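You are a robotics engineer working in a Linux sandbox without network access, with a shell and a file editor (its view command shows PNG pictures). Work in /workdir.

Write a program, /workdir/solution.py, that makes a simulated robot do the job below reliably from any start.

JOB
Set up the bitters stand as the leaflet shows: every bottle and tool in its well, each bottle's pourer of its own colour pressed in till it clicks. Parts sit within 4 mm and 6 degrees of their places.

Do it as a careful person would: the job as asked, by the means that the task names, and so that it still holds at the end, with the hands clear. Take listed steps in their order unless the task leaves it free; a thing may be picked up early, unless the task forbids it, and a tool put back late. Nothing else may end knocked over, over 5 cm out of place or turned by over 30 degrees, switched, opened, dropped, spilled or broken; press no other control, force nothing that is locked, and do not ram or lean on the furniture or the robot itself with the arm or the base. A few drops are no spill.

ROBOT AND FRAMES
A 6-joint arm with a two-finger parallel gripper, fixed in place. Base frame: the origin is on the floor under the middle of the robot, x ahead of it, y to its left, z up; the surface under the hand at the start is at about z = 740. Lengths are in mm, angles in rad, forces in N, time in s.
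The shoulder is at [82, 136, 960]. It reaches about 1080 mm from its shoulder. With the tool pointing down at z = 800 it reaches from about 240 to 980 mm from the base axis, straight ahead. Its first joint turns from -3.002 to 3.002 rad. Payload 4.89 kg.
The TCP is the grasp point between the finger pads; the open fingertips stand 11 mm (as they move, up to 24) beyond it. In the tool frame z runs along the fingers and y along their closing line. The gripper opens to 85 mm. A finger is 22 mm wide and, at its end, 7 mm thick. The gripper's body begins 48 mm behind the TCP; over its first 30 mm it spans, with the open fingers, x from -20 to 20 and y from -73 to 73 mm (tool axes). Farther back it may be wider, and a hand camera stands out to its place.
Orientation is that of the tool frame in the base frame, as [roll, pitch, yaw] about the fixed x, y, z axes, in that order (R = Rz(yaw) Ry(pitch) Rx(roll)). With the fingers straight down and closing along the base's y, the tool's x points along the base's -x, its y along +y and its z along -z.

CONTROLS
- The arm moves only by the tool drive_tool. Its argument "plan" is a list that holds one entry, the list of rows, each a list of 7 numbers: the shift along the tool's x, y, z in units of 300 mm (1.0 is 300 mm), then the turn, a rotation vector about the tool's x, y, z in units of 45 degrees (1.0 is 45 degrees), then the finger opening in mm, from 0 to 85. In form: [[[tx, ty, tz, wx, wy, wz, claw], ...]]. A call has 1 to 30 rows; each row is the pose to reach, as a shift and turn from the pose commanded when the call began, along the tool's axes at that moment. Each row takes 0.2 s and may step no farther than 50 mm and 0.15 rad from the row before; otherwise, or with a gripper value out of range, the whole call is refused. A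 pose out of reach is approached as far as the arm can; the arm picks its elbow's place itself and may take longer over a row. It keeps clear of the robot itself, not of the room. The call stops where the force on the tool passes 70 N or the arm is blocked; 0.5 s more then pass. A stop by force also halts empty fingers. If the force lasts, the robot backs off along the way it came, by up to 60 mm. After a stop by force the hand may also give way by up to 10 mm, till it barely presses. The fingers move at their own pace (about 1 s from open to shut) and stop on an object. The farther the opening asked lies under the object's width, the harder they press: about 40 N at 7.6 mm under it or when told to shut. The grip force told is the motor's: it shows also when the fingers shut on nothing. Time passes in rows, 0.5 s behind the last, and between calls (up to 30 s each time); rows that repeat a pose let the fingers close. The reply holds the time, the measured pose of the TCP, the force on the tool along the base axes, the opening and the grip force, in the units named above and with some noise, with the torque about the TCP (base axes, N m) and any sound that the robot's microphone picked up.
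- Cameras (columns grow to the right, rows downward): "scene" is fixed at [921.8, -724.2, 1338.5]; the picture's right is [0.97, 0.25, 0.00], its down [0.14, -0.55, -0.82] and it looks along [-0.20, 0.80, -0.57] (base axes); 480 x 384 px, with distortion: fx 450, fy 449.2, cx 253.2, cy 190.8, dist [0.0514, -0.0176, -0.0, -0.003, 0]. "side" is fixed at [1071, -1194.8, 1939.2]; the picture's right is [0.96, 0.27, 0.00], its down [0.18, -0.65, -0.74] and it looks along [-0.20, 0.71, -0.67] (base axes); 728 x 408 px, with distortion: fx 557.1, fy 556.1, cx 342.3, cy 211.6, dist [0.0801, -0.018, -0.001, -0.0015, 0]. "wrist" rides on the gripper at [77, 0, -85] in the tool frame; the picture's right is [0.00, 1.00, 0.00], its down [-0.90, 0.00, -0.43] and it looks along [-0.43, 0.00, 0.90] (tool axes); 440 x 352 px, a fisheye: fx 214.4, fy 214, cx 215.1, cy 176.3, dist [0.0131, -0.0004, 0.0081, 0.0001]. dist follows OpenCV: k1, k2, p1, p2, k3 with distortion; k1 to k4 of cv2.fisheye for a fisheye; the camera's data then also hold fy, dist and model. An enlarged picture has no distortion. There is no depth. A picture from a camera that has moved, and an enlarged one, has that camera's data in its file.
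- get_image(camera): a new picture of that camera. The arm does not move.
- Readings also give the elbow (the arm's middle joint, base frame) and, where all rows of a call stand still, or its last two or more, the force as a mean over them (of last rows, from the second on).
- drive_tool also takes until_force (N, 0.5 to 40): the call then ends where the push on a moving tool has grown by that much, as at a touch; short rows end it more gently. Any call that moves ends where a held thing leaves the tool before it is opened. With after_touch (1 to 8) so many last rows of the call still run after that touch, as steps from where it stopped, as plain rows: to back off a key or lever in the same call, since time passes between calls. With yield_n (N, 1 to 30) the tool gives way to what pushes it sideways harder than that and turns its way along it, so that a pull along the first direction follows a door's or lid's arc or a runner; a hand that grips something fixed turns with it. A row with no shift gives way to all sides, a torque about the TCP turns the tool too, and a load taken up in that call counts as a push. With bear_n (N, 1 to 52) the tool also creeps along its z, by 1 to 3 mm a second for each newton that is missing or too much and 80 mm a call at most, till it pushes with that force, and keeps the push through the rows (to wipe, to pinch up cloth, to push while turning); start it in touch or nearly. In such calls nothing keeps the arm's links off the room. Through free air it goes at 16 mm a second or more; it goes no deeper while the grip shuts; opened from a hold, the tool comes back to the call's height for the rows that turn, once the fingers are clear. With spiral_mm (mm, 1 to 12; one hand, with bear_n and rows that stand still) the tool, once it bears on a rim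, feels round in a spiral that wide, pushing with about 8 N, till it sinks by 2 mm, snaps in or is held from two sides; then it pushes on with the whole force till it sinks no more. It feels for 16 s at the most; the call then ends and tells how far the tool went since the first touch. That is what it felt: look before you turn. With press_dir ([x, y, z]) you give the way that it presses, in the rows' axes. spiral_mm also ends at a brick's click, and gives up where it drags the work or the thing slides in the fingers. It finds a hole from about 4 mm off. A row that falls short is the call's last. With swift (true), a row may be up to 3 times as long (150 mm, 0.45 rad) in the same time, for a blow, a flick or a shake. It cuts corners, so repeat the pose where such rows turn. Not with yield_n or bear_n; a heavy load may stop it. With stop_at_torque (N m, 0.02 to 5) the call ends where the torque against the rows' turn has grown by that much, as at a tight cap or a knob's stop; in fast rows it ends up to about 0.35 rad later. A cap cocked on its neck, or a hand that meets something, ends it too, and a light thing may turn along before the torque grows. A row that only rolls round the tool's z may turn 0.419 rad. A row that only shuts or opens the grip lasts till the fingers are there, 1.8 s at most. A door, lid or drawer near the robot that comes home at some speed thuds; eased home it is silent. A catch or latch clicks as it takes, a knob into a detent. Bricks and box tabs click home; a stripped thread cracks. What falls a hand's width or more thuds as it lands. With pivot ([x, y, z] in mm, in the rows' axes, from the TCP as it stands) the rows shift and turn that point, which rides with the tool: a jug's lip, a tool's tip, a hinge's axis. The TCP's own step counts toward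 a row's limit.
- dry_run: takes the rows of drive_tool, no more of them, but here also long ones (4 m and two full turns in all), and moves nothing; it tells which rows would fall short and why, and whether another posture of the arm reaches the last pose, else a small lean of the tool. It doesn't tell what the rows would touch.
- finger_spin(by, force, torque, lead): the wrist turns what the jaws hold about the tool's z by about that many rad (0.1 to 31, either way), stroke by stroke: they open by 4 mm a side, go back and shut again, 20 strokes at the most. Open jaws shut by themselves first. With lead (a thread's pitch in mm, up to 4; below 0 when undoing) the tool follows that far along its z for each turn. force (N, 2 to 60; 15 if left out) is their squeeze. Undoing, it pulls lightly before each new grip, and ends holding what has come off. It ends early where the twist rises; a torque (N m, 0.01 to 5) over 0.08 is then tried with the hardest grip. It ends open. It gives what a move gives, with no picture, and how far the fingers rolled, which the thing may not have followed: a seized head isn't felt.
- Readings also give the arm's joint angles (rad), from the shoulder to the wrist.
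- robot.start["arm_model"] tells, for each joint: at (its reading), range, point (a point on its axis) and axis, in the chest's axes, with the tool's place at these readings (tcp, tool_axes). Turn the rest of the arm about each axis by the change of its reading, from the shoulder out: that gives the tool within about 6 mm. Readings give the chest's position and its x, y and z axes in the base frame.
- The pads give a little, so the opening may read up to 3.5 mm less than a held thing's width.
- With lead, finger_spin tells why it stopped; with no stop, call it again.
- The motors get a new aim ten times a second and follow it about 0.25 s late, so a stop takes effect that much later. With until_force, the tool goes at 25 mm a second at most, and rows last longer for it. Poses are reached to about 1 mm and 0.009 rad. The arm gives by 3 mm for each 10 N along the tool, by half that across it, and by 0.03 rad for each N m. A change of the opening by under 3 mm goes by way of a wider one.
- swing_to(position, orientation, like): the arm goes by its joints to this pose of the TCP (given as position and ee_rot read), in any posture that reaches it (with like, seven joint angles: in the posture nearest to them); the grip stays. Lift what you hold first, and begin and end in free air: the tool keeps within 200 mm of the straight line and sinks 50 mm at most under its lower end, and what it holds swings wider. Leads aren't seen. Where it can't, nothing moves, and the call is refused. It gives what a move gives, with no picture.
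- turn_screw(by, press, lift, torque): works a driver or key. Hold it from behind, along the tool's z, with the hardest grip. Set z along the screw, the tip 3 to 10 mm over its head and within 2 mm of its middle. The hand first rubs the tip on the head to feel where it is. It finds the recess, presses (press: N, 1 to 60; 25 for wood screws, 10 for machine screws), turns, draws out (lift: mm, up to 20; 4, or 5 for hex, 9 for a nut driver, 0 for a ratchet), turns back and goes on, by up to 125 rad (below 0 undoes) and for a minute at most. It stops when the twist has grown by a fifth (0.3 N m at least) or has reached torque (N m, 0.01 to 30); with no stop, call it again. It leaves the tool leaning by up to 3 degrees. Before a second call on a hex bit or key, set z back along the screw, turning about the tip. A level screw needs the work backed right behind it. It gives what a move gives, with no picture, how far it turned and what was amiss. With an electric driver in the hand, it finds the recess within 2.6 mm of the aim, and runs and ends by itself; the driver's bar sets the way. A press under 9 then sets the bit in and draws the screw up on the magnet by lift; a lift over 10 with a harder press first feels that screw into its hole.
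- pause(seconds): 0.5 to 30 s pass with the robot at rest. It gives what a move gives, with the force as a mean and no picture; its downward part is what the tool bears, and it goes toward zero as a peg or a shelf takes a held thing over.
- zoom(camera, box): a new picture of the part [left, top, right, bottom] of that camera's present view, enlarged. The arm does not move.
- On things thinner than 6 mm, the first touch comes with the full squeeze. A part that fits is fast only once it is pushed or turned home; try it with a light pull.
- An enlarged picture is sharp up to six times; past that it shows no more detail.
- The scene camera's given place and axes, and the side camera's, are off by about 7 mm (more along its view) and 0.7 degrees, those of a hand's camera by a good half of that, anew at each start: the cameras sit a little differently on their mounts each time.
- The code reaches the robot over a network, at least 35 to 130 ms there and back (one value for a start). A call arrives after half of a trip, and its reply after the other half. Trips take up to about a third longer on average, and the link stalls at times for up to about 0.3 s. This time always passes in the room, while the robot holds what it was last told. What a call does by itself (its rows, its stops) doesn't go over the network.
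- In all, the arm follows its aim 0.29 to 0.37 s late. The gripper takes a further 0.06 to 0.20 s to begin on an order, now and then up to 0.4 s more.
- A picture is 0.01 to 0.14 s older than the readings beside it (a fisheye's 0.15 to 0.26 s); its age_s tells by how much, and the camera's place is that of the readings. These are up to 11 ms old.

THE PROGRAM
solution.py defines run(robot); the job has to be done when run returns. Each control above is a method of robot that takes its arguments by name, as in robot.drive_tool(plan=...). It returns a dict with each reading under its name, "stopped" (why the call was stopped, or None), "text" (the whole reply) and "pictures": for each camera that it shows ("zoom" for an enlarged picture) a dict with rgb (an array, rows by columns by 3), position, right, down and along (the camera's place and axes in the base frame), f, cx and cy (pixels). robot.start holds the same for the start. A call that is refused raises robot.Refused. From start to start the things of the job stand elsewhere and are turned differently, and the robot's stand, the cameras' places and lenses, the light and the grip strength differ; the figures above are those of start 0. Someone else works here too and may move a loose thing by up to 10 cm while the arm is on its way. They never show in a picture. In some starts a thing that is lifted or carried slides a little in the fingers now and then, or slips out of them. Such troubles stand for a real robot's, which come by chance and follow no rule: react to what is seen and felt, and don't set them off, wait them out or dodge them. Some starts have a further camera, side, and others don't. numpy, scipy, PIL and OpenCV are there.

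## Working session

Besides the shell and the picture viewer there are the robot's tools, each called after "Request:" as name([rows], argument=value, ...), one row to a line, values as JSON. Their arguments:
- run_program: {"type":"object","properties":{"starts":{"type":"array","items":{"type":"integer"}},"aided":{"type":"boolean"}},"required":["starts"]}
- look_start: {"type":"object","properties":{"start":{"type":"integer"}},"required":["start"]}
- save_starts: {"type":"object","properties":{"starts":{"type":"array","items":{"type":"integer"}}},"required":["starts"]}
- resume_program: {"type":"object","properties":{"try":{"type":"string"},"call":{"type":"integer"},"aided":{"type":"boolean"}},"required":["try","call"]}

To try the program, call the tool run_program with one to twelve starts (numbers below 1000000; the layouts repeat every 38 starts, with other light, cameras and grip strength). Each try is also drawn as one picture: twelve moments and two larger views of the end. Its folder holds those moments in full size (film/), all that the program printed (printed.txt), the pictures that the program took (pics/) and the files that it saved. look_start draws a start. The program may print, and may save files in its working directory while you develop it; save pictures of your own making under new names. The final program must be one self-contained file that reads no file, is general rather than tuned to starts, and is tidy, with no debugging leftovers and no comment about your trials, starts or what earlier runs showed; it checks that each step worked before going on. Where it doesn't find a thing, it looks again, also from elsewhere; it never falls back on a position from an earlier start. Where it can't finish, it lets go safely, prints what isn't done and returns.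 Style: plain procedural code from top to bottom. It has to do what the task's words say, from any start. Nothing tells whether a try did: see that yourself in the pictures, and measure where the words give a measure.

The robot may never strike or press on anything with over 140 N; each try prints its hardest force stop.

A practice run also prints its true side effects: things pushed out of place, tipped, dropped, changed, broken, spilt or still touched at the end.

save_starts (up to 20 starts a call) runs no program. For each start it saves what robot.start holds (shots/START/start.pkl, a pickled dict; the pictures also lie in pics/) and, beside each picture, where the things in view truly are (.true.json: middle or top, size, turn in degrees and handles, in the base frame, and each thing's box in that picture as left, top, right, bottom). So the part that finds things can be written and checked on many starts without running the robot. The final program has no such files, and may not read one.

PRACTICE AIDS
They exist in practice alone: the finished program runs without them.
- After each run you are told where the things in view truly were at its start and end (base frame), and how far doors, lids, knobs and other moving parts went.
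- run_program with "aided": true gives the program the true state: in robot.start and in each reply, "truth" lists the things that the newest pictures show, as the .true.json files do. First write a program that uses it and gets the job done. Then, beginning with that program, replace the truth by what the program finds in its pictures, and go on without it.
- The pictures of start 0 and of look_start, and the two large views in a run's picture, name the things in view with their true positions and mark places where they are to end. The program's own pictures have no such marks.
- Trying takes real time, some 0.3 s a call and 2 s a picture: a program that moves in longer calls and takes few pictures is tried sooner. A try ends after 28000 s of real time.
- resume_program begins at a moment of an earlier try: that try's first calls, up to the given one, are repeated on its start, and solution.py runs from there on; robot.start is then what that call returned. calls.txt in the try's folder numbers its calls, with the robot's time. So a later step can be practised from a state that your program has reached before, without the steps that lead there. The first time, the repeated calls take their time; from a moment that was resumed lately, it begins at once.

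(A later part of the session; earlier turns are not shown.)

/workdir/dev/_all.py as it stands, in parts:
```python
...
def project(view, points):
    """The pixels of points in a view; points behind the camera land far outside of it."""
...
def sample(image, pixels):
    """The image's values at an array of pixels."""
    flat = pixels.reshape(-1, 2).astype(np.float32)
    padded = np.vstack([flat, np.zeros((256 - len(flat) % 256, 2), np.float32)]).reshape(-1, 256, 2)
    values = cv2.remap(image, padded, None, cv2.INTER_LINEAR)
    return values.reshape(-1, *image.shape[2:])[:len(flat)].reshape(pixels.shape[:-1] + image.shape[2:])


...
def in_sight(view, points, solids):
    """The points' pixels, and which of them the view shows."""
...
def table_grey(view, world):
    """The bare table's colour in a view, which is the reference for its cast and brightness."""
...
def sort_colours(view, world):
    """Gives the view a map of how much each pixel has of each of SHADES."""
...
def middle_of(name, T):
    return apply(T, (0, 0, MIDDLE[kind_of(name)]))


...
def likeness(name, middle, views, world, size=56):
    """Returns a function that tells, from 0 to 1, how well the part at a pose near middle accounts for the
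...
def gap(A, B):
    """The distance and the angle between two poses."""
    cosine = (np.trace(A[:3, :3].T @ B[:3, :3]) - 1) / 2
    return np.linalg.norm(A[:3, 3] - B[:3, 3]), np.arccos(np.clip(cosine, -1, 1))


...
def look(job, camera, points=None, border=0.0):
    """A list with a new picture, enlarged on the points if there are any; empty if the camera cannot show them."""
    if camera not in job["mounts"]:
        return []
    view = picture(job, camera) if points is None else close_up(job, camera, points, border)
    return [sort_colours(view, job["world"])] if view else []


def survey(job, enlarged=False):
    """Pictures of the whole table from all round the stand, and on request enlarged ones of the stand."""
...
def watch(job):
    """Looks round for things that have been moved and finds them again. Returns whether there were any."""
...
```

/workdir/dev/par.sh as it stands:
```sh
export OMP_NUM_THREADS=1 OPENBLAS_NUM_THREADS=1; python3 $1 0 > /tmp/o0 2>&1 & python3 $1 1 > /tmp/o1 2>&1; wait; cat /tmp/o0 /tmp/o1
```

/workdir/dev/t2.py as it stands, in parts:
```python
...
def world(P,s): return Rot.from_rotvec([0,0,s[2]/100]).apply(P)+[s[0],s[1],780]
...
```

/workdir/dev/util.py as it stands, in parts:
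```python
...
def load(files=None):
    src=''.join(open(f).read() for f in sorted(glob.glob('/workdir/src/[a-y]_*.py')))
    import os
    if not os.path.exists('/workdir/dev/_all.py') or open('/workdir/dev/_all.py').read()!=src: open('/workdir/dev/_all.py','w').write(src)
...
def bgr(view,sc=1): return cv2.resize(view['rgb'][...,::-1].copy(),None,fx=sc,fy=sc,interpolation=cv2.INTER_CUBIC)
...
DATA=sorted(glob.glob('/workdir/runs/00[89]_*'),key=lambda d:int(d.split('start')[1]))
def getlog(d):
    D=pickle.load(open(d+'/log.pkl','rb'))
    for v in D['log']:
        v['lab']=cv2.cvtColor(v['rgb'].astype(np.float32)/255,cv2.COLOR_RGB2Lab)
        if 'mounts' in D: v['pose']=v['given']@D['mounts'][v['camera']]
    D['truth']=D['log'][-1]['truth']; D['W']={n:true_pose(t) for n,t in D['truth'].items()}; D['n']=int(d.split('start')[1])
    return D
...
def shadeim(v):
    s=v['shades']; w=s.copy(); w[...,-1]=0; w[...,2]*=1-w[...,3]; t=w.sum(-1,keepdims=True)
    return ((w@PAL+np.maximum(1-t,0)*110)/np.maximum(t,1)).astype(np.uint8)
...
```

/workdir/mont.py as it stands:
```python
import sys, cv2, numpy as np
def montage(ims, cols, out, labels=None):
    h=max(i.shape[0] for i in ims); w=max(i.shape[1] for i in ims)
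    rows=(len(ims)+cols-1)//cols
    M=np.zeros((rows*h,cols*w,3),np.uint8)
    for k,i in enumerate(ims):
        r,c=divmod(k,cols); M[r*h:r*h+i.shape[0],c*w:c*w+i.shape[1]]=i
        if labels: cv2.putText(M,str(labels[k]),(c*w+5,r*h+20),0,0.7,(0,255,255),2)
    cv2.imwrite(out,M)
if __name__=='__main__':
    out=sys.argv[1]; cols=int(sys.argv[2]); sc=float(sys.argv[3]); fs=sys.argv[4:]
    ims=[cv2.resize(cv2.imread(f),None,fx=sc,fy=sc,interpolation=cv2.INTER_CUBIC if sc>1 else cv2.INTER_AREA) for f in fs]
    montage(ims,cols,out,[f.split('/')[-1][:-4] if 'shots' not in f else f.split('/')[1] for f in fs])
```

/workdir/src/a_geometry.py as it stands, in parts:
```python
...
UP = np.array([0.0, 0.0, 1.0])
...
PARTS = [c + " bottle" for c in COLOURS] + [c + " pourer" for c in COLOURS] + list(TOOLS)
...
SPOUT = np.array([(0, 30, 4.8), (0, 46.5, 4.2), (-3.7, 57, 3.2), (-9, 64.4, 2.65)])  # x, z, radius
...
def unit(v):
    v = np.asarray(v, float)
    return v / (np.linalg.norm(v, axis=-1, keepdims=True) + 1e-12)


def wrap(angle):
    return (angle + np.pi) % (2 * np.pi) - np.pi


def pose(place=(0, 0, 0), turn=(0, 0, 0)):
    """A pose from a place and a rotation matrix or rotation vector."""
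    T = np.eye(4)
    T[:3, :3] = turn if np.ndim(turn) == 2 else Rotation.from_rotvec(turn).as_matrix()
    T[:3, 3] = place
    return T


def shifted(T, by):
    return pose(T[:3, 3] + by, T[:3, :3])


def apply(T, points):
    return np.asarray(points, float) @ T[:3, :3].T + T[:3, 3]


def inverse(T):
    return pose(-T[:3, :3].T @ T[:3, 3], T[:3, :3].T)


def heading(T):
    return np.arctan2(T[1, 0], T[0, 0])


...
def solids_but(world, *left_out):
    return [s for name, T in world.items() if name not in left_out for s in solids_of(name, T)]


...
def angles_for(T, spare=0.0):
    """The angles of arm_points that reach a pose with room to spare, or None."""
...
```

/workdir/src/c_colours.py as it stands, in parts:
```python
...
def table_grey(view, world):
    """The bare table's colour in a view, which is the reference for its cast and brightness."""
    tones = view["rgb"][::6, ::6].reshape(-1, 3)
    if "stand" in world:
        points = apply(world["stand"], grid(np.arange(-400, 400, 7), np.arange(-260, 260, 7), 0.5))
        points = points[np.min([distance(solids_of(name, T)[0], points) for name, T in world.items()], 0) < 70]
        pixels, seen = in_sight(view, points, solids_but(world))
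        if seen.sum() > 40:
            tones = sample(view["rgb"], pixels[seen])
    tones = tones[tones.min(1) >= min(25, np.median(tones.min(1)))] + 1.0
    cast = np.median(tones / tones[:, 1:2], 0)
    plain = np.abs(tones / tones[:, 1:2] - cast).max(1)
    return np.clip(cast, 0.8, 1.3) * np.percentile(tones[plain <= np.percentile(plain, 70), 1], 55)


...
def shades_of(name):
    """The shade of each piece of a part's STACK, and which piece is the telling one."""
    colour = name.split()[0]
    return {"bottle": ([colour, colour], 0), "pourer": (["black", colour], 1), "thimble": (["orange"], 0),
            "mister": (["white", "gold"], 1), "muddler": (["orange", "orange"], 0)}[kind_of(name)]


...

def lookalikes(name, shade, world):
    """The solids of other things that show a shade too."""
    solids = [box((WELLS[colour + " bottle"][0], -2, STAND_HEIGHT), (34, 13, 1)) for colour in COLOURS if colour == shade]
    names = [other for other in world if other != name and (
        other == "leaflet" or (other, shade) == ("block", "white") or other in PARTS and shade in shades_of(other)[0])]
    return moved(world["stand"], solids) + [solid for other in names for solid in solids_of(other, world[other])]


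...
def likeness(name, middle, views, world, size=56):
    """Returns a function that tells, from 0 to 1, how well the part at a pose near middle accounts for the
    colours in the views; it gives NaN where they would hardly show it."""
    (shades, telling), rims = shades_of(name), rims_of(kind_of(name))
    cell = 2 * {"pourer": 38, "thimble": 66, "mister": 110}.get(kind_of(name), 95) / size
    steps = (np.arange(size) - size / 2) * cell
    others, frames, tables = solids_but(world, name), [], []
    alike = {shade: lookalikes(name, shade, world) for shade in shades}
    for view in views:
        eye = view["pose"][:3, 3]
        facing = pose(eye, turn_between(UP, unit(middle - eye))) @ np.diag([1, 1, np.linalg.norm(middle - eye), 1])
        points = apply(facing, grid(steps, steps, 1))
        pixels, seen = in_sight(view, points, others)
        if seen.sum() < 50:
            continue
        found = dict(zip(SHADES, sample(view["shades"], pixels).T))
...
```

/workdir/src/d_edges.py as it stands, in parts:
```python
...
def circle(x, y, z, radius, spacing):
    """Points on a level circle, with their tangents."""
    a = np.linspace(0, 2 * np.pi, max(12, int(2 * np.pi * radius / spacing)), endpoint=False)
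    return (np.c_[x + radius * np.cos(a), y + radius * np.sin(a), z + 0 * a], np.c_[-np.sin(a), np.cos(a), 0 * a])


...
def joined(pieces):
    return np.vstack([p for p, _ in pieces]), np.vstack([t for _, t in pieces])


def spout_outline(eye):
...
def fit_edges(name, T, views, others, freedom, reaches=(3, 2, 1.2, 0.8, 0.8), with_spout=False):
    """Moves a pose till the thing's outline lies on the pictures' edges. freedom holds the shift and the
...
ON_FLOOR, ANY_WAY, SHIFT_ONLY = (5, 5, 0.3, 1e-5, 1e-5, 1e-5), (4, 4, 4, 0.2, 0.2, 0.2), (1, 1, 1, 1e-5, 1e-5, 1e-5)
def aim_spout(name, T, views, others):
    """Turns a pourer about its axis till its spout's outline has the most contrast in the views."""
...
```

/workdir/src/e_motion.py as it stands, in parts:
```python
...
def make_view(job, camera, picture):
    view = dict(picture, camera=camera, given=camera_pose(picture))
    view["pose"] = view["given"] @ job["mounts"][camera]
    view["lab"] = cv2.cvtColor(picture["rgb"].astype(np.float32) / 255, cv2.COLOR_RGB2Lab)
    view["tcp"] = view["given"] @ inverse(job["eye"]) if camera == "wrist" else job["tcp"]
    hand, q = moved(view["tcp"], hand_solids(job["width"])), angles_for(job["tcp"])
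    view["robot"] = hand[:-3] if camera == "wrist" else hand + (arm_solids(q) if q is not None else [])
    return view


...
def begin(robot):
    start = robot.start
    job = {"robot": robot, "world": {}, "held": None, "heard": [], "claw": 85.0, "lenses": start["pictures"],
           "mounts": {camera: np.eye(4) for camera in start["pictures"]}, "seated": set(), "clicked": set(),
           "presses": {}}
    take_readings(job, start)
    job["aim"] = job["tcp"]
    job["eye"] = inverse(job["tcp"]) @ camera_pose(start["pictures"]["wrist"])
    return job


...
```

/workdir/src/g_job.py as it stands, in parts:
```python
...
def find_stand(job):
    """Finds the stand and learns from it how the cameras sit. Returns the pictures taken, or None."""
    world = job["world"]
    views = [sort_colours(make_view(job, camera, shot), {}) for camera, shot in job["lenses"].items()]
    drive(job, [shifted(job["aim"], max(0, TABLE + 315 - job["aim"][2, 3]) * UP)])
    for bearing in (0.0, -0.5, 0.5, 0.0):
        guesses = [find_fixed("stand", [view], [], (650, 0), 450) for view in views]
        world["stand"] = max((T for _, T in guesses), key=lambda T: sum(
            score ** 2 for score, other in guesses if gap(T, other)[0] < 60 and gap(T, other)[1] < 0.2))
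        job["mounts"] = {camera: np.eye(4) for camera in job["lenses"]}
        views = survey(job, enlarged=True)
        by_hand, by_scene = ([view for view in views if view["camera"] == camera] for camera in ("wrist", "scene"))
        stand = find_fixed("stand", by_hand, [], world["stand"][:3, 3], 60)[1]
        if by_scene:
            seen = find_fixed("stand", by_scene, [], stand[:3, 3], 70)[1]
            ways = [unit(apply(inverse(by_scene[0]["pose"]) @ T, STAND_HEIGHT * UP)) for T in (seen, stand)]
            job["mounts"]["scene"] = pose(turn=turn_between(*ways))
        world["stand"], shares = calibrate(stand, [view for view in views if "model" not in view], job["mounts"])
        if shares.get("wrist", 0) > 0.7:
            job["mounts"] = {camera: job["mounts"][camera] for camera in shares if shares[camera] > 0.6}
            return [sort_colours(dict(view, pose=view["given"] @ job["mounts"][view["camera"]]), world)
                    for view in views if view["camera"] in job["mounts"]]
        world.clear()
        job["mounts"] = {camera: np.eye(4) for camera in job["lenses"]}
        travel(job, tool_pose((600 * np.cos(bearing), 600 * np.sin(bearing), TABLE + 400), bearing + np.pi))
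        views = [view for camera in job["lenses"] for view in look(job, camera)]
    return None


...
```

```bash
cd /workdir && cat >> dev/util.py <<'EOF'
def runlog(d):
    if not d.startswith('/'): d=glob.glob('/workdir/runs/'+d+'*')[0]
    return pickle.load(open(d+'/log.pkl','rb'))
def full(e):
    v=dict(e); v['rgb']=cv2.imdecode(e['png'],1); v['lab']=cv2.cvtColor(v['rgb'].astype(np.float32)/255,cv2.COLOR_RGB2Lab)
    return sort_colours(v,v['world'])
def at(L,*calls): return [full(e) for e in L if e['call'] in calls]
def sheet(ims,name,h=420,cols=4):
    ims=[cv2.resize(im,None,fx=h/max(im.shape[:2]),fy=h/max(im.shape[:2]),interpolation=cv2.INTER_AREA) for im in ims]
    out=np.zeros((h*((len(ims)+cols-1)//cols),h*min(cols,len(ims)),3),np.uint8)
    for k,im in enumerate(ims): out[k//cols*h:k//cols*h+im.shape[0],k%cols*h:k%cols*h+im.shape[1]]=im
    cv2.imwrite('/workdir/v/'+name+'.png',out)
EOF
cat > dev/t9.py <<'EOF'
from util import *
L=runlog('010')
V=at(L,146,151,156,161,169,207,103,339)
print([(v['call'],v['rgb'].shape) for v in V])
sheet([bgr(v) for v in V],'a1')
EOF
cd dev && python3 t9.py
```

```text
[(103, (440, 440, 3)), (146, (440, 440, 3)), (151, (440, 440, 3)), (156, (440, 440, 3)), (161, (440, 440, 3)), (169, (440, 440, 3)), (207, (440, 440, 3)), (339, (440, 440, 3))]
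```

View /workdir/v/a1.png

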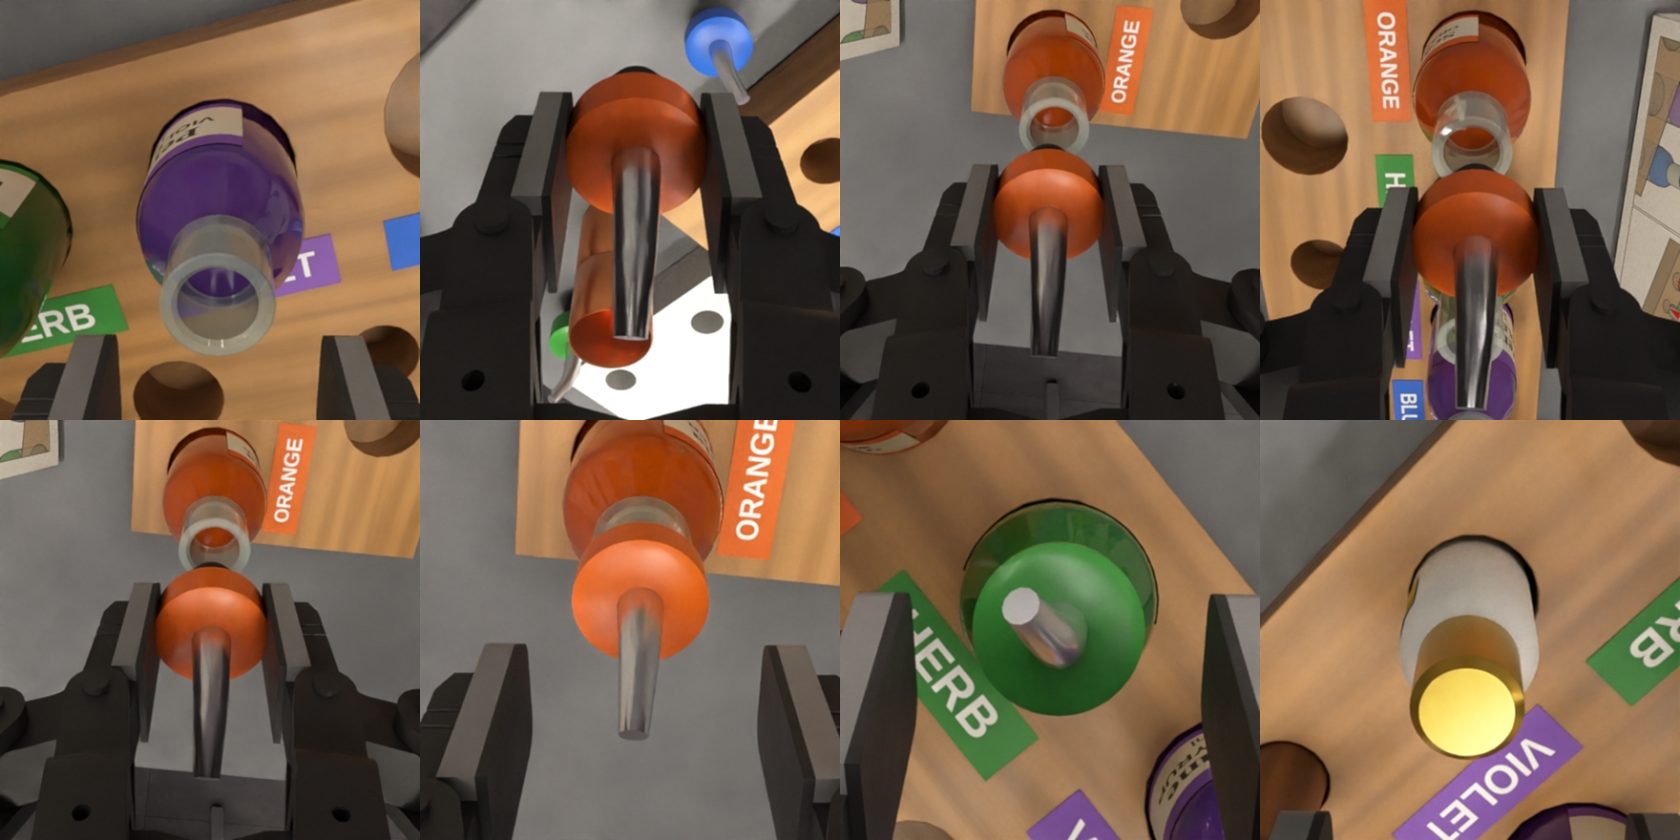

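```bash
cd /workdir/dev && cat > t9.py <<'EOF'
from util import *
L=runlog('010')
for c,n in ((103,'purple bottle'),(207,'green pourer'),(339,'mister'),(210,'green pourer'),(106,'purple bottle'),(44,'orange bottle'),(133,'blue bottle'),(169,'orange pourer')):
    v=at(L,c)[0]; W=v['world']; T=W[n]
    T2,share=fit_edges(n,T,[v],solids_but(W,n),ON_FLOOR,(4,3,2,1.2,0.8))
    print(c,n,'share',round(share,2),'colour',likeness(n,middle_of(n,T),[v],W)(T2),table_grey(v,W))
V=at(L,103,207,339,210)
sheet([bgr(v) for v in V]+[shadeim(v) for v in V],'a1')
EOF
python3 t9.py; cat t6.py
```

```text
103 purple bottle share 0.9 colour 0.24239929 [157.3 121.   96.8]
207 green pourer share 1.0 colour 0.22128387 [139.12 110.    88.  ]
339 mister share 1.0 colour 0.2328333 [171.6 132.  105.6]
210 green pourer share 0.96 colour 0.3550631 [127.1  122.9  118.63]
106 purple bottle share 0.83 colour 0.6263844 [123.92 120.   115.35]
44 orange bottle share 0.84 colour 0.84438705 [104.   100.    96.19]
133 blue bottle share 0.86 colour 0.5919137 [127.47 123.   118.38]
169 orange pourer share 0.94 colour 0.9150874 [121.18 117.   112.93]
from util import *
ims=[]
for d in DATA[int(sys.argv[1])::2]:
    D=getlog(d); W0=pickle.load(open(d+'/W.pkl','rb')); o=[]; t0=time.time()
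    W={k:W0[k] for k in ('stand','leaflet','block')}
    V=[sort_colours(v,W) for v in D['log'] if v['tag'] in('survey','stand')]; S=search_parts(PARTS,V,W); t1=time.time()
    pickle.dump(W,open(d+'/W.pkl','wb'))
    for n in PARTS:
        t=D['truth'][n]; vs=[sort_colours(v,W) for v in D['log'] if v['tag']==n]
        if n not in W: o.append(n+' MISSING'); continue
        e=apply(W[n],(0,0,t['size'][2]/2))-t['centre']
        if np.linalg.norm(e)>3 or S[n]<0.6 or abs(np.degrees(lean(W[n]))-t['tilt'])>12: o.append(f"\n   survey {n} {e.round(1)} {S[n]:.2f} t{np.degrees(lean(W[n])):.0f}/{t['tilt']}")
        q,T=measure(n,middle_of(n,W[n]),vs,W); e=apply(T,(0,0,t['size'][2]/2))-t['centre']
        ye=np.degrees(wrap(heading(T)-np.radians(t['yaw']))) if 'pourer' in n else 0
        if np.hypot(*e[:2])>1.8 or q<0.65 or abs(ye)>3 or t['tilt'] or lean(T)>0.01: o.append(f"\n   close {n} {e.round(1)} {q:.2f} t{np.degrees(lean(T)):.0f}/{t['tilt']} y{ye:.0f}")
    print(D['n'],round(t1-t0),round(time.time()-t1),*o)
```

View /workdir/v/a1.png

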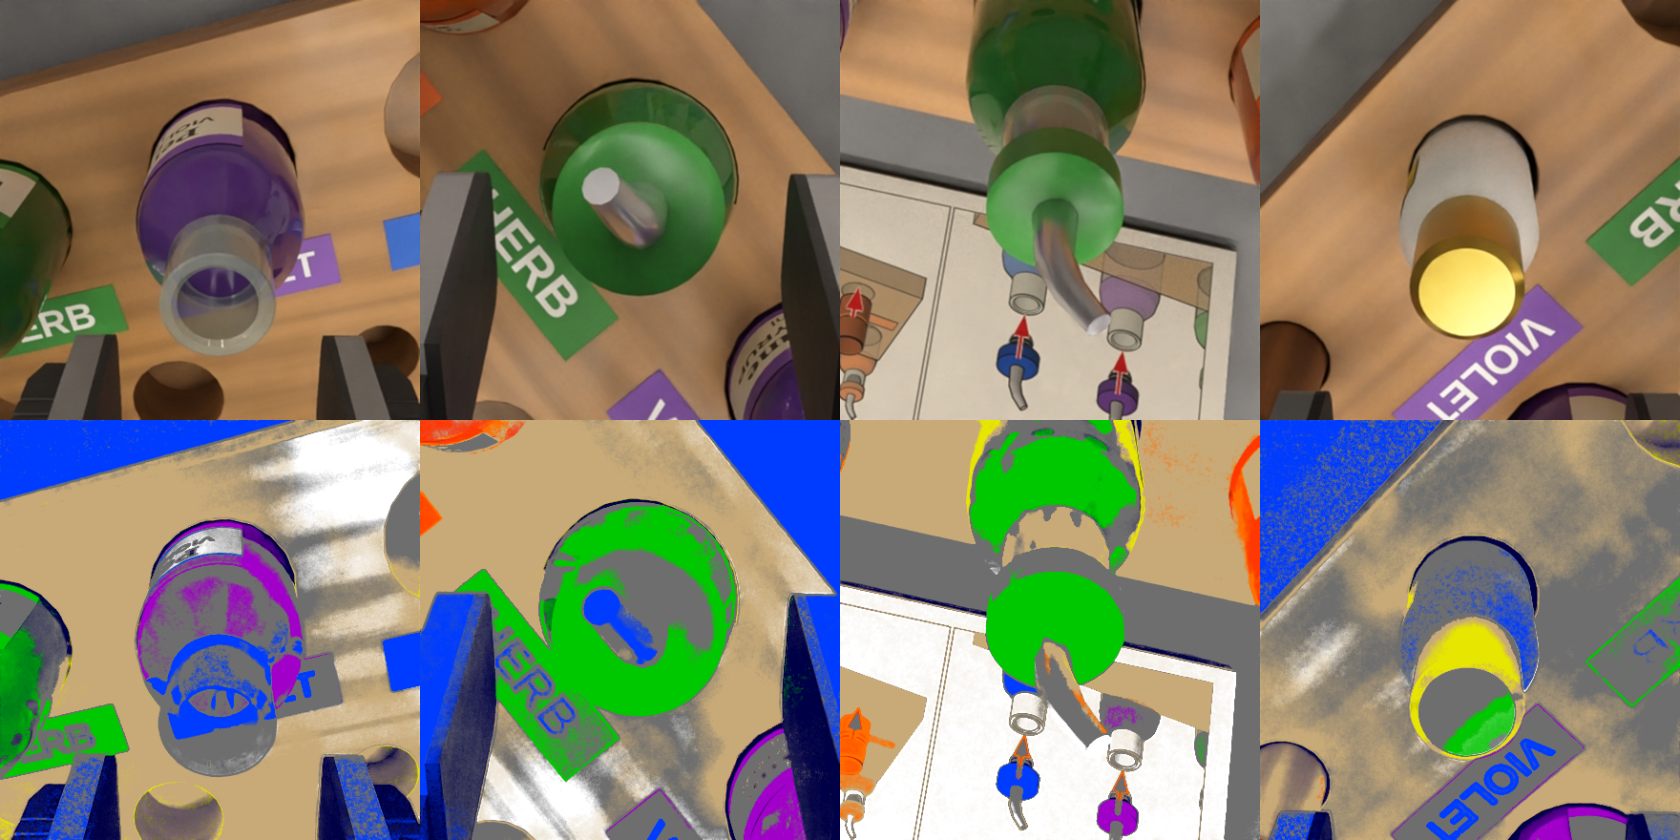

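```bash
cd /workdir && python3 - <<'EOF'
import re
def sub(f,a,b,n=1):
    s=open(f).read(); assert s.count(a)>=1,(f,a); open(f,'w').write(s.replace(a,b) if n==0 else s.replace(a,b,n))
sub('src/c_colours.py','''            tones = sample(view["rgb"], pixels[seen])
''','''            tones = sample(view["rgb"], pixels[seen])
        elif view.get("usual grey") is not None:
            return view["usual grey"]
''')
sub('src/c_colours.py','''def lookalikes(name, shade, world):
    """The solids of other things that show a shade too."""''','''def lookalikes(name, middle, shade, world):
    """The solids of other things that show a shade too, but for a bottle in whose neck the part sits."""''')
sub('src/c_colours.py','''other in PARTS and shade in shades_of(other)[0])]
''','''other in PARTS and shade in shades_of(other)[0])
        and np.linalg.norm(apply(world[other], (0, 0, 130)) - middle) > 8]
''')
sub('src/c_colours.py','lookalikes(name, shade, world) for','lookalikes(name, middle, shade, world) for')
sub('src/e_motion.py','''    view["lab"] =''','''    view["usual grey"] = job["greys"].get(camera)
    view["lab"] =''')
sub('src/e_motion.py','"presses": {}}','"presses": {}, "greys": {}}')
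sub('src/g_job.py','''            return [sort_colours(dict(view, pose=view["given"] @ job["mounts"][view["camera"]]), world)
                    for view in views if view["camera"] in job["mounts"]]
''','''            views = [dict(view, pose=view["given"] @ job["mounts"][view["camera"]])
                     for view in views if view["camera"] in job["mounts"]]
            job["greys"] = {camera: np.median([table_grey(view, world) for view in views if view["camera"] == camera], 0)
                            for camera in job["mounts"]}
            return [sort_colours(view, world) for view in views]
''')
EOF
cat > dev/sub.py <<'EOF'
def sub(f,a,b,n=1):
    f='/workdir/'+f if '/' in f else __import__('glob').glob('/workdir/src/'+f+'_*.py')[0]
    s=open(f).read(); assert s.count(a)>=1,(f,a); open(f,'w').write(s.replace(a,b) if n==0 else s.replace(a,b,n))
EOF
cd dev && cat > t10.py <<'EOF'
# collect spout evidence: per sample, per yaw: contrasts, lengths, is_end
from util import *
S=[]
def evidence(name,T,view,others):
    yaws=np.arange(0,2*np.pi,np.pi/90)
    eye,tones=view["pose"][:3,3],cv2.GaussianBlur(view["lab"],(0,0),1.0)
    as_seen=fit_edges(name,T,[view],others,SHIFT_ONLY,(1.2,0.8))[0]
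    out=[]
    for yaw in yaws:
        O=as_seen@pose(turn=(0,0,yaw)); pcs=spout_outline(apply(inverse(O),eye)); p,t=joined(pcs)
        end=np.arange(len(p))>=len(p)-len(pcs[-1][0])
        p,t=apply(O,p),t@O[:3,:3].T; c=np.cross(unit(p-eye),t); a=0.3*unit(c)
        con=np.linalg.norm(sample(tones,project(view,p+a))-sample(tones,project(view,p-a)),axis=1)
        tipdir=O[:3,:3]@unit([SPOUT[-1,0]-SPOUT[-2,0],0,SPOUT[-1,1]-SPOUT[-2,1]]); tip=apply(O,(SPOUT[-1,0],0,SPOUT[-1,1]))
        hidden=end&((tipdir@(eye-tip))<0)&(((p-tip)@(eye-tip))<0)
        out.append((con,np.linalg.norm(c,axis=1),end,hidden))
    P=None
    return out
if sys.argv[1]=='0':
  for d in DATA:
    D=getlog(d); W=pickle.load(open(d+'/W.pkl','rb'))
    for n in PARTS[4:8]:
        t=D['truth'][n]
        if t['tilt']: continue
        for v in [sort_colours(v,W) for v in D['log'] if v['tag']==n]:
            T=fit_edges(n,W[n],[v],solids_but(W,n),ON_FLOOR)[0]
            S.append((f"{D['n']} {n} {v['camera']}",wrap(np.radians(t['yaw'])-heading(T)),evidence(n,T,v,solids_but(W,n))))
else:
  L=runlog('010')
  for c,n in [(c,'orange') for c in (138,146,151,156,161,169,172)]+[(c,'green') for c in (176,181,191,196,207,210,212,217,218,221)]+[(c,'purple') for c in (226,235,240,247)]+[(c,'blue') for c in (252,262,266,275,278)]:
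    n+=' pourer'; v=at(L,c)[0]; W=v['world']; t=v['truth'][n]
    T=fit_edges(n,W[n],[v],solids_but(W,n),(2,2,1,.01,.01,1e-5))[0]
    S.append((f"9 {c} {n}",wrap(np.radians(t['yaw'])-heading(T)),evidence(n,T,v,solids_but(W,n))))
pickle.dump(S,open(f'/tmp/sp{sys.argv[1]}.pkl','wb'))
EOF
bash par.sh t10.py; cat > t11.py <<'EOF'
import pickle,numpy as np
from scipy import ndimage
S=pickle.load(open('/tmp/sp0.pkl','rb'))+pickle.load(open('/tmp/sp1.pkl','rb')); print(len(S))
def ev(f,tag):
    E=[]
    for n,y,o in S:
        s=np.array([f(*x) for x in o]); k=ndimage.gaussian_filter1d(s,1.2,mode='wrap').argmax()
        E.append((k*2-np.degrees(y)+180)%360-180)
    E=np.abs(E); print(tag,'>30:',(E>30).sum(),'>6:',(E>6).sum(),'>3:',(E>3).sum(),'med',np.median(E).round(1),[S[i][0] for i in np.flatnonzero(E>6)][:5])
ev(lambda c,l,e,h:(c/(c+6)-.25).mean(),'old')
for k in (3,6):
  for b in (0.1,0.25,0.4):
    ev(lambda c,l,e,h:((c/(c+k)-b)*l*~h).sum(),f'sum k{k} b{b}')
    ev(lambda c,l,e,h:((c/(c+k)-b)*l*~h*(1+e)).sum(),f'sum end2 k{k} b{b}')
ev(lambda c,l,e,h:((c/(c+6)-.25)*l*~h).sum()/np.sqrt((l*~h).sum()),'sqrt')
ev(lambda c,l,e,h:((c/(c+3))*l*~h).sum()/np.sqrt((l*~h).sum()),'sqrt3')
EOF
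python3 t11.py
```

```text
108
old >30: 12 >6: 13 >3: 19 med 1.0 ['0 orange pourer wrist', '4 green pourer wrist', '7 green pourer wrist', '10 green pourer wrist', '13 orange pourer wrist']
sum k3 b0.1 >30: 2 >6: 3 >3: 5 med 1.0 ['4 green pourer wrist', '7 orange pourer wrist', '9 278 blue pourer']
sum end2 k3 b0.1 >30: 0 >6: 0 >3: 3 med 1.0 []
sum k3 b0.25 >30: 0 >6: 0 >3: 2 med 1.0 []
sum end2 k3 b0.25 >30: 1 >6: 1 >3: 4 med 1.0 ['0 orange pourer wrist']
sum k3 b0.4 >30: 0 >6: 0 >3: 2 med 1.0 []
sum end2 k3 b0.4 >30: 2 >6: 2 >3: 5 med 1.0 ['0 orange pourer wrist', '20 green pourer wrist']
sum k6 b0.1 >30: 0 >6: 0 >3: 2 med 1.0 []
sum end2 k6 b0.1 >30: 0 >6: 0 >3: 3 med 1.0 []
sum k6 b0.25 >30: 0 >6: 0 >3: 3 med 1.0 []
sum end2 k6 b0.25 >30: 2 >6: 2 >3: 5 med 1.0 ['0 orange pourer wrist', '20 green pourer wrist']
sum k6 b0.4 >30: 1 >6: 1 >3: 4 med 1.0 ['20 green pourer wrist']
sum end2 k6 b0.4 >30: 4 >6: 4 >3: 7 med 1.0 ['0 orange pourer wrist', '10 green pourer wrist', '20 green pourer wrist', '20 green pourer wrist']
sqrt >30: 1 >6: 1 >3: 5 med 1.0 ['20 green pourer wrist']
sqrt3 >30: 0 >6: 0 >3: 2 med 1.0 []
```

```bash
cd /workdir/dev && python3 - <<'EOF'
from sub import sub
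sub('d','''    points, tangents = circle(0, 0, 0, SPOUT[-1, 2], 0.8)
    return pieces + [(apply(end, points), tangents @ end[:3, :3].T)]''','''    points, tangents = circle(0, 0, 0, SPOUT[-1, 2], 0.8)
    own_eye = apply(inverse(end), eye)
    seen = (own_eye[2] > 0) | (points @ own_eye > 0)
    return pieces + [(apply(end, points[seen]), tangents[seen] @ end[:3, :3].T)]''')
sub('d','''def aim_spout(name, T, views, others):
    """Turns a pourer about its axis till its spout's outline has the most contrast in the views."""
    yaws = np.arange(0, 2 * np.pi, np.pi / 90)
''','''def aim_spout(name, T, views, others, span=np.pi):
    """Turns a pourer about its axis, by up to span, till its spout's outline has the most contrast in the views."""
    yaws = np.arange(-span, span, np.pi / 90)
''')
sub('d','''        across = 0.3 * unit(np.cross(points - eye, tangents))
        contrast = np.linalg.norm(sample(tones, project(view, points + across))
                                  - sample(tones, project(view, points - across)), axis=1)
        worth = (contrast / (contrast + 6) - 0.25) * in_sight(view, points, others)[1]
        support += [piece.mean() for''','''        across = np.cross(unit(points - eye), tangents)
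        contrast = np.linalg.norm(sample(tones, project(view, points + 0.3 * unit(across)))
                                  - sample(tones, project(view, points - 0.3 * unit(across))), axis=1)
        worth = (contrast / (contrast + 5) - 0.2) * np.linalg.norm(across, axis=1) * in_sight(view, points, others)[1]
        support += [piece.sum() for''')
sub('d','aim_spout(name, T, views[:1], others) if','aim_spout(name, T, views[:1], others, np.pi / 3) if')
sub('e','''def route(job, goal, margin=18.0):''','''def lifted(T, height):
    """A pose raised to a height, or as near to that as the arm reaches."""
    options = (shifted(T, rise * UP) for rise in np.arange(height - T[2, 3], 0, -10))
    return next((option for option in options if angles_for(option, 0.3) is not None), T)


def route(job, goal, margin=18.0):''')
sub('e','''        A, B = shifted(start, (height - start[2, 3]) * UP), shifted(goal, (height - goal[2, 3]) * UP)
''','''        A, B = lifted(start, height), lifted(goal, height)
''')
sub('e','''            via = [shifted(T, -pull * unit(T[:3, 3] * [1, 1, 0])) for T in (A, B)] if pull else []
''','''            via = [lifted(shifted(T, -pull * unit(T[:3, 3] * [1, 1, 0])), height) for T in (A, B)] if pull else []
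''')
EOF
cd /workdir; cat > solution.py <<'EOF'
import time
def run(robot):
    t0=time.time(); o=[]
    for c in ('wrist','scene'):
        t=time.time(); robot.get_image(camera=c); o.append(time.time()-t)
        t=time.time(); robot.zoom(camera=c,box=[100,100,300,300]); o.append(time.time()-t)
        t=time.time(); robot.zoom(camera=c,box=[0,0,440,350]); o.append(time.time()-t)
    print([round(x,1) for x in o], round(t0%10000), round(time.time()%10000))
EOF
```

```text
(no output)
```

Request:
run_program(starts=[0,3,4,7,13,17], aided=true)

```text
start 0: the program ran to its end; ended at 1 s after 6 calls; force stops 0; side effects: none; picture: runs/011_start0/film.png
truly, at the start (base frame, mm): bitters stand middle [784.0, 81.0, 760.0], turned -43.0 degrees; small orange bottle middle [557.0, 107.0, 802.0], turned 179.0 degrees; small green bottle middle [545.0, 211.0, 802.0], turned -42.0 degrees; small purple bottle middle [625.0, 57.0, 802.0], turned -42.0 degrees; small blue bottle middle [472.0, 158.0, 802.0], turned -156.0 degrees; thimble measure middle [818.0, -175.0, 778.0], turned 54.0 degrees; citrus mister middle [959.0, -207.0, 791.0], turned -46.0 degrees; wooden muddler middle [847.0, -242.0, 808.0], turned 142.0 degrees; orange pourer middle [769.0, -134.0, 773.0], turned 13.0 degrees; green pourer middle [908.0, -163.0, 773.0], turned -78.0 degrees; purple pourer middle [908.0, -56.0, 759.0], turned 157.0 degrees; blue pourer middle [898.0, -293.0, 773.0], turned -132.0 degrees
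truly, at the end (base frame, mm): bitters stand middle [784.0, 81.0, 760.0], turned -43.0 degrees; small orange bottle middle [557.0, 107.0, 802.0], turned 179.0 degrees; small green bottle middle [545.0, 211.0, 802.0], turned -42.0 degrees; small purple bottle middle [625.0, 57.0, 802.0], turned -42.0 degrees; small blue bottle middle [472.0, 158.0, 802.0], turned -156.0 degrees; thimble measure middle [818.0, -175.0, 778.0], turned 54.0 degrees; citrus mister middle [959.0, -207.0, 791.0], turned -46.0 degrees; wooden muddler middle [847.0, -242.0, 808.0], turned 142.0 degrees; orange pourer middle [769.0, -134.0, 773.0], turned 13.0 degrees; green pourer middle [908.0, -163.0, 773.0], turned -78.0 degrees; purple pourer middle [908.0, -56.0, 759.0], turned 157.0 degrees; blue pourer middle [898.0, -293.0, 773.0], turned -132.0 degrees
[5.3, 5.8, 5.7, 4.8, 4.5, 3.9] 7393 7423

start 3: the program ran to its end; ended at 1 s after 6 calls; force stops 0; side effects: none; picture: runs/011_start3/film.png
truly, at the start (base frame, mm): bitters stand middle [714.0, -85.0, 760.0], turned -45.0 degrees; small orange bottle middle [709.0, -298.0, 802.0], turned -178.0 degrees; small green bottle middle [758.0, 160.0, 802.0], turned 26.0 degrees; small purple bottle middle [554.0, -137.0, 802.0], turned 7.0 degrees; small blue bottle middle [588.0, 124.0, 802.0], turned -38.0 degrees; thimble measure middle [604.0, -224.0, 778.0], turned 68.0 degrees; citrus mister middle [824.0, -426.0, 791.0], turned -178.0 degrees; wooden muddler middle [740.0, -370.0, 808.0], turned 134.0 degrees; orange pourer middle [816.0, -219.0, 771.0], turned 156.0 degrees; green pourer middle [919.0, -198.0, 782.0], turned -45.0 degrees; purple pourer middle [787.0, -327.0, 773.0], turned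 -173.0 degrees; blue pourer middle [991.0, -285.0, 773.0], turned 65.0 degrees
truly, at the end (base frame, mm): bitters stand middle [714.0, -85.0, 760.0], turned -45.0 degrees; small orange bottle middle [709.0, -298.0, 802.0], turned -178.0 degrees; small green bottle middle [758.0, 160.0, 802.0], turned 26.0 degrees; small purple bottle middle [554.0, -137.0, 802.0], turned 7.0 degrees; small blue bottle middle [588.0, 124.0, 802.0], turned -38.0 degrees; thimble measure middle [604.0, -224.0, 778.0], turned 68.0 degrees; citrus mister middle [824.0, -426.0, 791.0], turned -178.0 degrees; wooden muddler middle [740.0, -370.0, 808.0], turned 134.0 degrees; orange pourer middle [816.0, -219.0, 771.0], turned 156.0 degrees; green pourer middle [919.0, -198.0, 782.0], turned -45.0 degrees; purple pourer middle [787.0, -327.0, 773.0], turned -173.0 degrees; blue pourer middle [991.0, -285.0, 773.0], turned 65.0 degrees
[6.9, 5.6, 6.3, 4.2, 5.0, 4.1] 7397 7429

start 4: the program ran to its end; ended at 1 s after 6 calls; force stops 0; side effects: none; picture: runs/011_start4/film.png
truly, at the start (base frame, mm): bitters stand middle [643.0, 57.0, 760.0], turned -45.0 degrees; small orange bottle middle [666.0, 329.0, 802.0], turned 11.0 degrees; small green bottle middle [432.0, 54.0, 802.0], turned -28.0 degrees; small purple bottle middle [503.0, -8.0, 802.0], turned 57.0 degrees; small blue bottle middle [389.0, 220.0, 802.0], turned -19.0 degrees; thimble measure middle [671.0, -175.0, 778.0], turned -29.0 degrees; citrus mister middle [570.0, -59.0, 791.0], turned -150.0 degrees; wooden muddler middle [730.0, -213.0, 808.0], turned 133.0 degrees; orange pourer middle [799.0, -248.0, 773.0], turned 73.0 degrees; green pourer middle [917.0, -162.0,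 773.0], turned 121.0 degrees; purple pourer middle [742.0, -303.0, 773.0], turned -78.0 degrees; blue pourer middle [788.0, -217.0, 755.0], turned -41.0 degrees; pourer block middle [846.0, -102.0, 753.0], turned -44.0 degrees
truly, at the end (base frame, mm): bitters stand middle [643.0, 57.0, 760.0], turned -45.0 degrees; small orange bottle middle [666.0, 329.0, 802.0], turned 11.0 degrees; small green bottle middle [432.0, 54.0, 802.0], turned -28.0 degrees; small purple bottle middle [503.0, -8.0, 802.0], turned 57.0 degrees; small blue bottle middle [389.0, 220.0, 802.0], turned -19.0 degrees; thimble measure middle [671.0, -175.0, 778.0], turned -29.0 degrees; citrus mister middle [570.0, -59.0, 791.0], turned -150.0 degrees; wooden muddler middle [730.0, -213.0, 808.0], turned 133.0 degrees; orange pourer middle [799.0, -248.0, 773.0], turned 73.0 degrees; green pourer middle [917.0, -162.0, 773.0], turned 121.0 degrees; purple pourer middle [742.0, -303.0, 773.0], turned -78.0 degrees; blue pourer middle [788.0, -217.0, 755.0], turned -41.0 degrees; pourer block middle [846.0, -102.0, 753.0], turned -44.0 degrees
[6.2, 5.6, 5.8, 3.9, 4.1, 4.1] 7441 7470

start 7: the program ran to its end; ended at 0 s after 6 calls; force stops 0; side effects: none; picture: runs/011_start7/film.png
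truly, at the start (base frame, mm): bitters stand middle [611.0, -32.0, 760.0], turned -46.0 degrees; small orange bottle middle [534.0, -159.0, 802.0], turned -179.0 degrees; small green bottle middle [413.0, 174.0, 802.0], turned -170.0 degrees; small purple bottle middle [452.0, -60.0, 802.0], turned -156.0 degrees; small blue bottle middle [532.0, 185.0, 802.0], turned 77.0 degrees; thimble measure middle [621.0, -228.0, 778.0], turned 98.0 degrees; citrus mister middle [738.0, -233.0, 791.0], turned 133.0 degrees; wooden muddler middle [793.0, -294.0, 808.0], turned 107.0 degrees; orange pourer middle [701.0, -292.0, 773.0], turned -40.0 degrees; green pourer middle [940.0, -208.0, 773.0], turned 140.0 degrees; purple pourer middle [772.0, -61.0, 755.0], turned -142.0 degrees; blue pourer middle [885.0, -185.0, 782.0], turned -49.0 degrees; pourer block middle [836.0, -182.0, 753.0], turned -49.0 degrees
truly, at the end (base frame, mm): bitters stand middle [611.0, -32.0, 760.0], turned -46.0 degrees; small orange bottle middle [534.0, -159.0, 802.0], turned -179.0 degrees; small green bottle middle [413.0, 174.0, 802.0], turned -170.0 degrees; small purple bottle middle [452.0, -60.0, 802.0], turned -156.0 degrees; small blue bottle middle [532.0, 185.0, 802.0], turned 77.0 degrees; thimble measure middle [621.0, -228.0, 778.0], turned 98.0 degrees; citrus mister middle [738.0, -233.0, 791.0], turned 133.0 degrees; wooden muddler middle [793.0, -294.0, 808.0], turned 107.0 degrees; orange pourer middle [701.0, -292.0, 773.0], turned -40.0 degrees; green pourer middle [940.0, -208.0, 773.0], turned 140.0 degrees; purple pourer middle [772.0, -61.0, 755.0], turned -142.0 degrees; blue pourer middle [885.0, -185.0, 782.0], turned -49.0 degrees; pourer block middle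 [836.0, -182.0, 753.0], turned -49.0 degrees
[6.6, 6.1, 6.5, 4.5, 5.2, 4.6] 7398 7431

start 13: the program ran to its end; ended at 1 s after 6 calls; force stops 0; side effects: none; picture: runs/011_start13/film.png
truly, at the start (base frame, mm): bitters stand middle [678.0, 38.0, 760.0], turned -45.0 degrees; small orange bottle middle [437.0, 80.0, 802.0], turned 63.0 degrees; small green bottle middle [593.0, 290.0, 802.0], turned 153.0 degrees; small purple bottle middle [518.0, 242.0, 802.0], turned -155.0 degrees; small blue bottle middle [548.0, -22.0, 802.0], turned -50.0 degrees; thimble measure middle [763.0, -193.0, 778.0], turned 148.0 degrees; citrus mister middle [592.0, -122.0, 791.0], turned -81.0 degrees; wooden muddler middle [715.0, -161.0, 808.0], turned 125.0 degrees; orange pourer middle [668.0, -189.0, 773.0], turned 46.0 degrees; green pourer middle [796.0, -106.0, 756.0], turned -153.0 degrees; purple pourer middle [785.0, -305.0, 773.0], turned 155.0 degrees; blue pourer middle [832.0, -247.0, 773.0], turned 150.0 degrees; bitters leaflet middle [883.0, 125.0, 873.0], turned -43.0 degrees; pourer block middle [898.0, -148.0, 753.0], turned -50.0 degrees
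truly, at the end (base frame, mm): bitters stand middle [678.0, 38.0, 760.0], turned -45.0 degrees; small orange bottle middle [437.0, 80.0, 802.0], turned 63.0 degrees; small green bottle middle [593.0, 290.0, 802.0], turned 153.0 degrees; small purple bottle middle [518.0, 242.0, 802.0], turned -155.0 degrees; small blue bottle middle [548.0, -22.0, 802.0], turned -50.0 degrees; thimble measure middle [763.0, -193.0, 778.0], turned 148.0 degrees; citrus mister middle [592.0, -122.0, 791.0], turned -81.0 degrees; wooden muddler middle [715.0, -161.0, 808.0], turned 125.0 degrees; orange pourer middle [668.0, -189.0, 773.0], turned 46.0 degrees; green pourer middle [796.0, -106.0, 756.0], turned -153.0 degrees; purple pourer middle [785.0, -305.0, 773.0], turned 155.0 degrees; blue pourer middle [832.0, -247.0, 773.0], turned 150.0 degrees; bitters leaflet middle [883.0, 125.0, 873.0], turned -43.0 degrees; pourer block middle [898.0, -148.0, 753.0], turned -50.0 degrees
[5.8, 5.5, 5.7, 4.6, 4.7, 4.9] 7395 7426

start 17: the program ran to its end; ended at 1 s after 6 calls; force stops 0; side effects: none; picture: runs/011_start17/film.png
truly, at the start (base frame, mm): bitters stand middle [655.0, -13.0, 760.0], turned -46.0 degrees; small orange bottle middle [674.0, 214.0, 802.0], turned 60.0 degrees; small green bottle middle [545.0, 220.0, 802.0], turned 88.0 degrees; small purple bottle middle [494.0, -68.0, 802.0], turned 78.0 degrees; small blue bottle middle [380.0, 120.0, 802.0], turned 58.0 degrees; thimble measure middle [633.0, -268.0, 778.0], turned 83.0 degrees; citrus mister middle [582.0, -209.0, 791.0], turned 5.0 degrees; wooden muddler middle [711.0, -304.0, 808.0], turned 151.0 degrees; orange pourer middle [788.0, -283.0, 773.0], turned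 126.0 degrees; green pourer middle [641.0, -186.0, 773.0], turned 71.0 degrees; purple pourer middle [692.0, -257.0, 755.0], turned 118.0 degrees; blue pourer middle [784.0, -227.0, 755.0], turned 12.0 degrees; bitters leaflet middle [884.0, 51.0, 873.0], turned -44.0 degrees
truly, at the end (base frame, mm): bitters stand middle [655.0, -13.0, 760.0], turned -46.0 degrees; small orange bottle middle [674.0, 214.0, 802.0], turned 60.0 degrees; small green bottle middle [545.0, 220.0, 802.0], turned 88.0 degrees; small purple bottle middle [494.0, -68.0, 802.0], turned 78.0 degrees; small blue bottle middle [380.0, 120.0, 802.0], turned 58.0 degrees; thimble measure middle [633.0, -268.0, 778.0], turned 83.0 degrees; citrus mister middle [582.0, -209.0, 791.0], turned 5.0 degrees; wooden muddler middle [711.0, -304.0, 808.0], turned 151.0 degrees; orange pourer middle [788.0, -283.0, 773.0], turned 126.0 degrees; green pourer middle [641.0, -186.0, 773.0], turned 71.0 degrees; purple pourer middle [692.0, -257.0, 755.0], turned 118.0 degrees; blue pourer middle [784.0, -227.0, 755.0], turned 12.0 degrees; bitters leaflet middle [884.0, 51.0, 873.0], turned -44.0 degrees
[5.6, 5.9, 5.4, 4.0, 4.0, 3.8] 7437 7466
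```

```bash
cd /workdir/dev && python3 - <<'EOF'
from sub import sub
sub('g','''def survey(job, enlarged=False):
    """Pictures of the whole table from all round the stand, and on request enlarged ones of the stand."""''','''def survey(job, whole=True, enlarged=False):
    """Pictures from all round the stand: of the whole table, enlarged ones of the stand, or both."""''')
sub('g','''            views += look(job, camera) + (look(job, camera, target, 40) if enlarged else [])
''','''            views += look(job, camera) if whole else []
            views += look(job, camera, target, 40) if enlarged else []
''')
sub('g','''[view for view in survey(job, enlarged=True) if "model" not in view]''','''survey(job, whole=False, enlarged=True)''')
sub('g','''def watch(job):''','''def watch(job, cameras=("wrist", "scene")):''')
sub('g','''    views = look(job, "wrist") + look(job, "scene")
    check_fixed''','''    views = [view for camera in cameras for view in look(job, camera)]
    check_fixed''')
sub('g','''        moved_meanwhile = watch(job) if seat is None or depth else False
''','''        moved_meanwhile = there and watch(job, ["wrist"])
''')
sub('g','''        watch(job)
        if gap(before''','''        watch(job, ["wrist"] if views else ["wrist", "scene"])
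        if gap(before''')
EOF
cd /workdir; cat > mk.sh <<'EOF'
#!/bin/bash
cd /workdir; cat src/[a-y]_*.py dev/aid.py > solution.py; python3 -c "import ast;ast.parse(open('solution.py').read())"; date
EOF
chmod +x mk.sh; ./mk.sh; cat dev/t7.py dev/t8.py
```

```text
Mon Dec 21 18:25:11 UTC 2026
from util import *
import _all,os
ORDER=[PARTS[i] for i in (0,1,2,3,4,5,6,7,10,9,8)]
def desc(n,p,seats,W):
    c,tool,w,op=p; ih=inverse(tool)@W[n]; _,seat=plan_release(n,ih,w,seats,W,tool)
    return seat,f'\n   {n} cost {c:.1f} lean {np.degrees(lean(W[n])):.0f} w{w}+{op-w} tilt {180-np.degrees(lean(tool)):.0f} {180-np.degrees(lean(seat@inverse(ih))):.0f} twist {np.degrees(wrap(heading(seat)-heading(W["stand"]))):.0f} at {seat[:2,3].round()}'
for d in DATA[int(sys.argv[1])::2]:
    W=pickle.load(open(d+'/W2.pkl','rb')); ground=[T[:3,3] for n,T in W.items() if n!='leaflet']
    near=tool_pose((600,0,1000),np.pi); o=[]; t0=time.time()
    for n in ORDER:
        seats=seats_for(n,W); p=plan_move(n,seats,W,near)
        if p is None:
            A=seats_aside(n,W,ground); p=plan_move(n,A,W,near)
            if p is None: o.append(f'\n   {n} NONE {len(A)}')
            else:
                seat,t=desc(n,p,A,W); W[n]=seat; o.append(t+' ASIDE'); p=plan_move(n,seats,W,near)
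        if p and p[0]>4: o.append(desc(n,p,seats,W)[1])
        W[n]=seat_of(n,W)
    print(d.split('start')[1],round(time.time()-t0),*o)
from util import *
for k,n in ((2,'green pourer'),(7,'purple pourer')):
  for late in (0,1):
    d=[d for d in DATA if d.endswith(f'start{k}')][0]; W=pickle.load(open(d+'/W2.pkl','rb'))
    for m in PARTS[:PARTS.index(n)*late]: W[m]=seat_of(m,W)
    firm,loose=surroundings(W,n); o=[]; T=W[n]; ax=T[:3,2]
    for h,w,dp in ((23.5,30,8),(23.5,30,3.5),(46,9,5),(54,8,5),(6,17,5),(0,17,5)):
      for yaw in np.arctan2(ax[1],ax[0])+np.array([0,np.pi]):
        for tilt in np.arange(-4,5)*.15:
          for roll in (0,.2,-.2,.4,-.4):
            c=apply(T,(0,0,h)); tool=pose(c,roll*ax)@pose(-c)@tool_pose(c,yaw,tilt)@pose((0,0,dp-tip_reach(w)))
            if angles_for(tool,1) is None or apply(tool,hand_skin(w+6))[:,2].min()<742: continue
            if clearance(tool,hand_skin(w+3),solids_of(n,T)[:2],2,False)<.3: continue
            f=clearance(tool,hand_skin(w+6),firm,20,False); l=clearance(tool,hand_skin(w+6),loose,20,False)
            fv=min(clearance(shifted(tool,z*UP),hand_skin(w+6),firm+loose,20,False) for z in (10,20,40,60,90))
            o.append((min(f,l-2)-.5*abs(roll),f"h{h} tilt{np.degrees(tilt)*np.cos(yaw-np.arctan2(ax[1],ax[0])):.0f} roll{roll} f{f:.1f} l{l:.1f} v{fv:.1f}"))
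    print(k,late,' | '.join(x for _,x in sorted(o)[::-1][:7])); print('    no roll:',' | '.join([x for _,x in sorted(o)[::-1] if 'roll0 ' in x][:5]))
```

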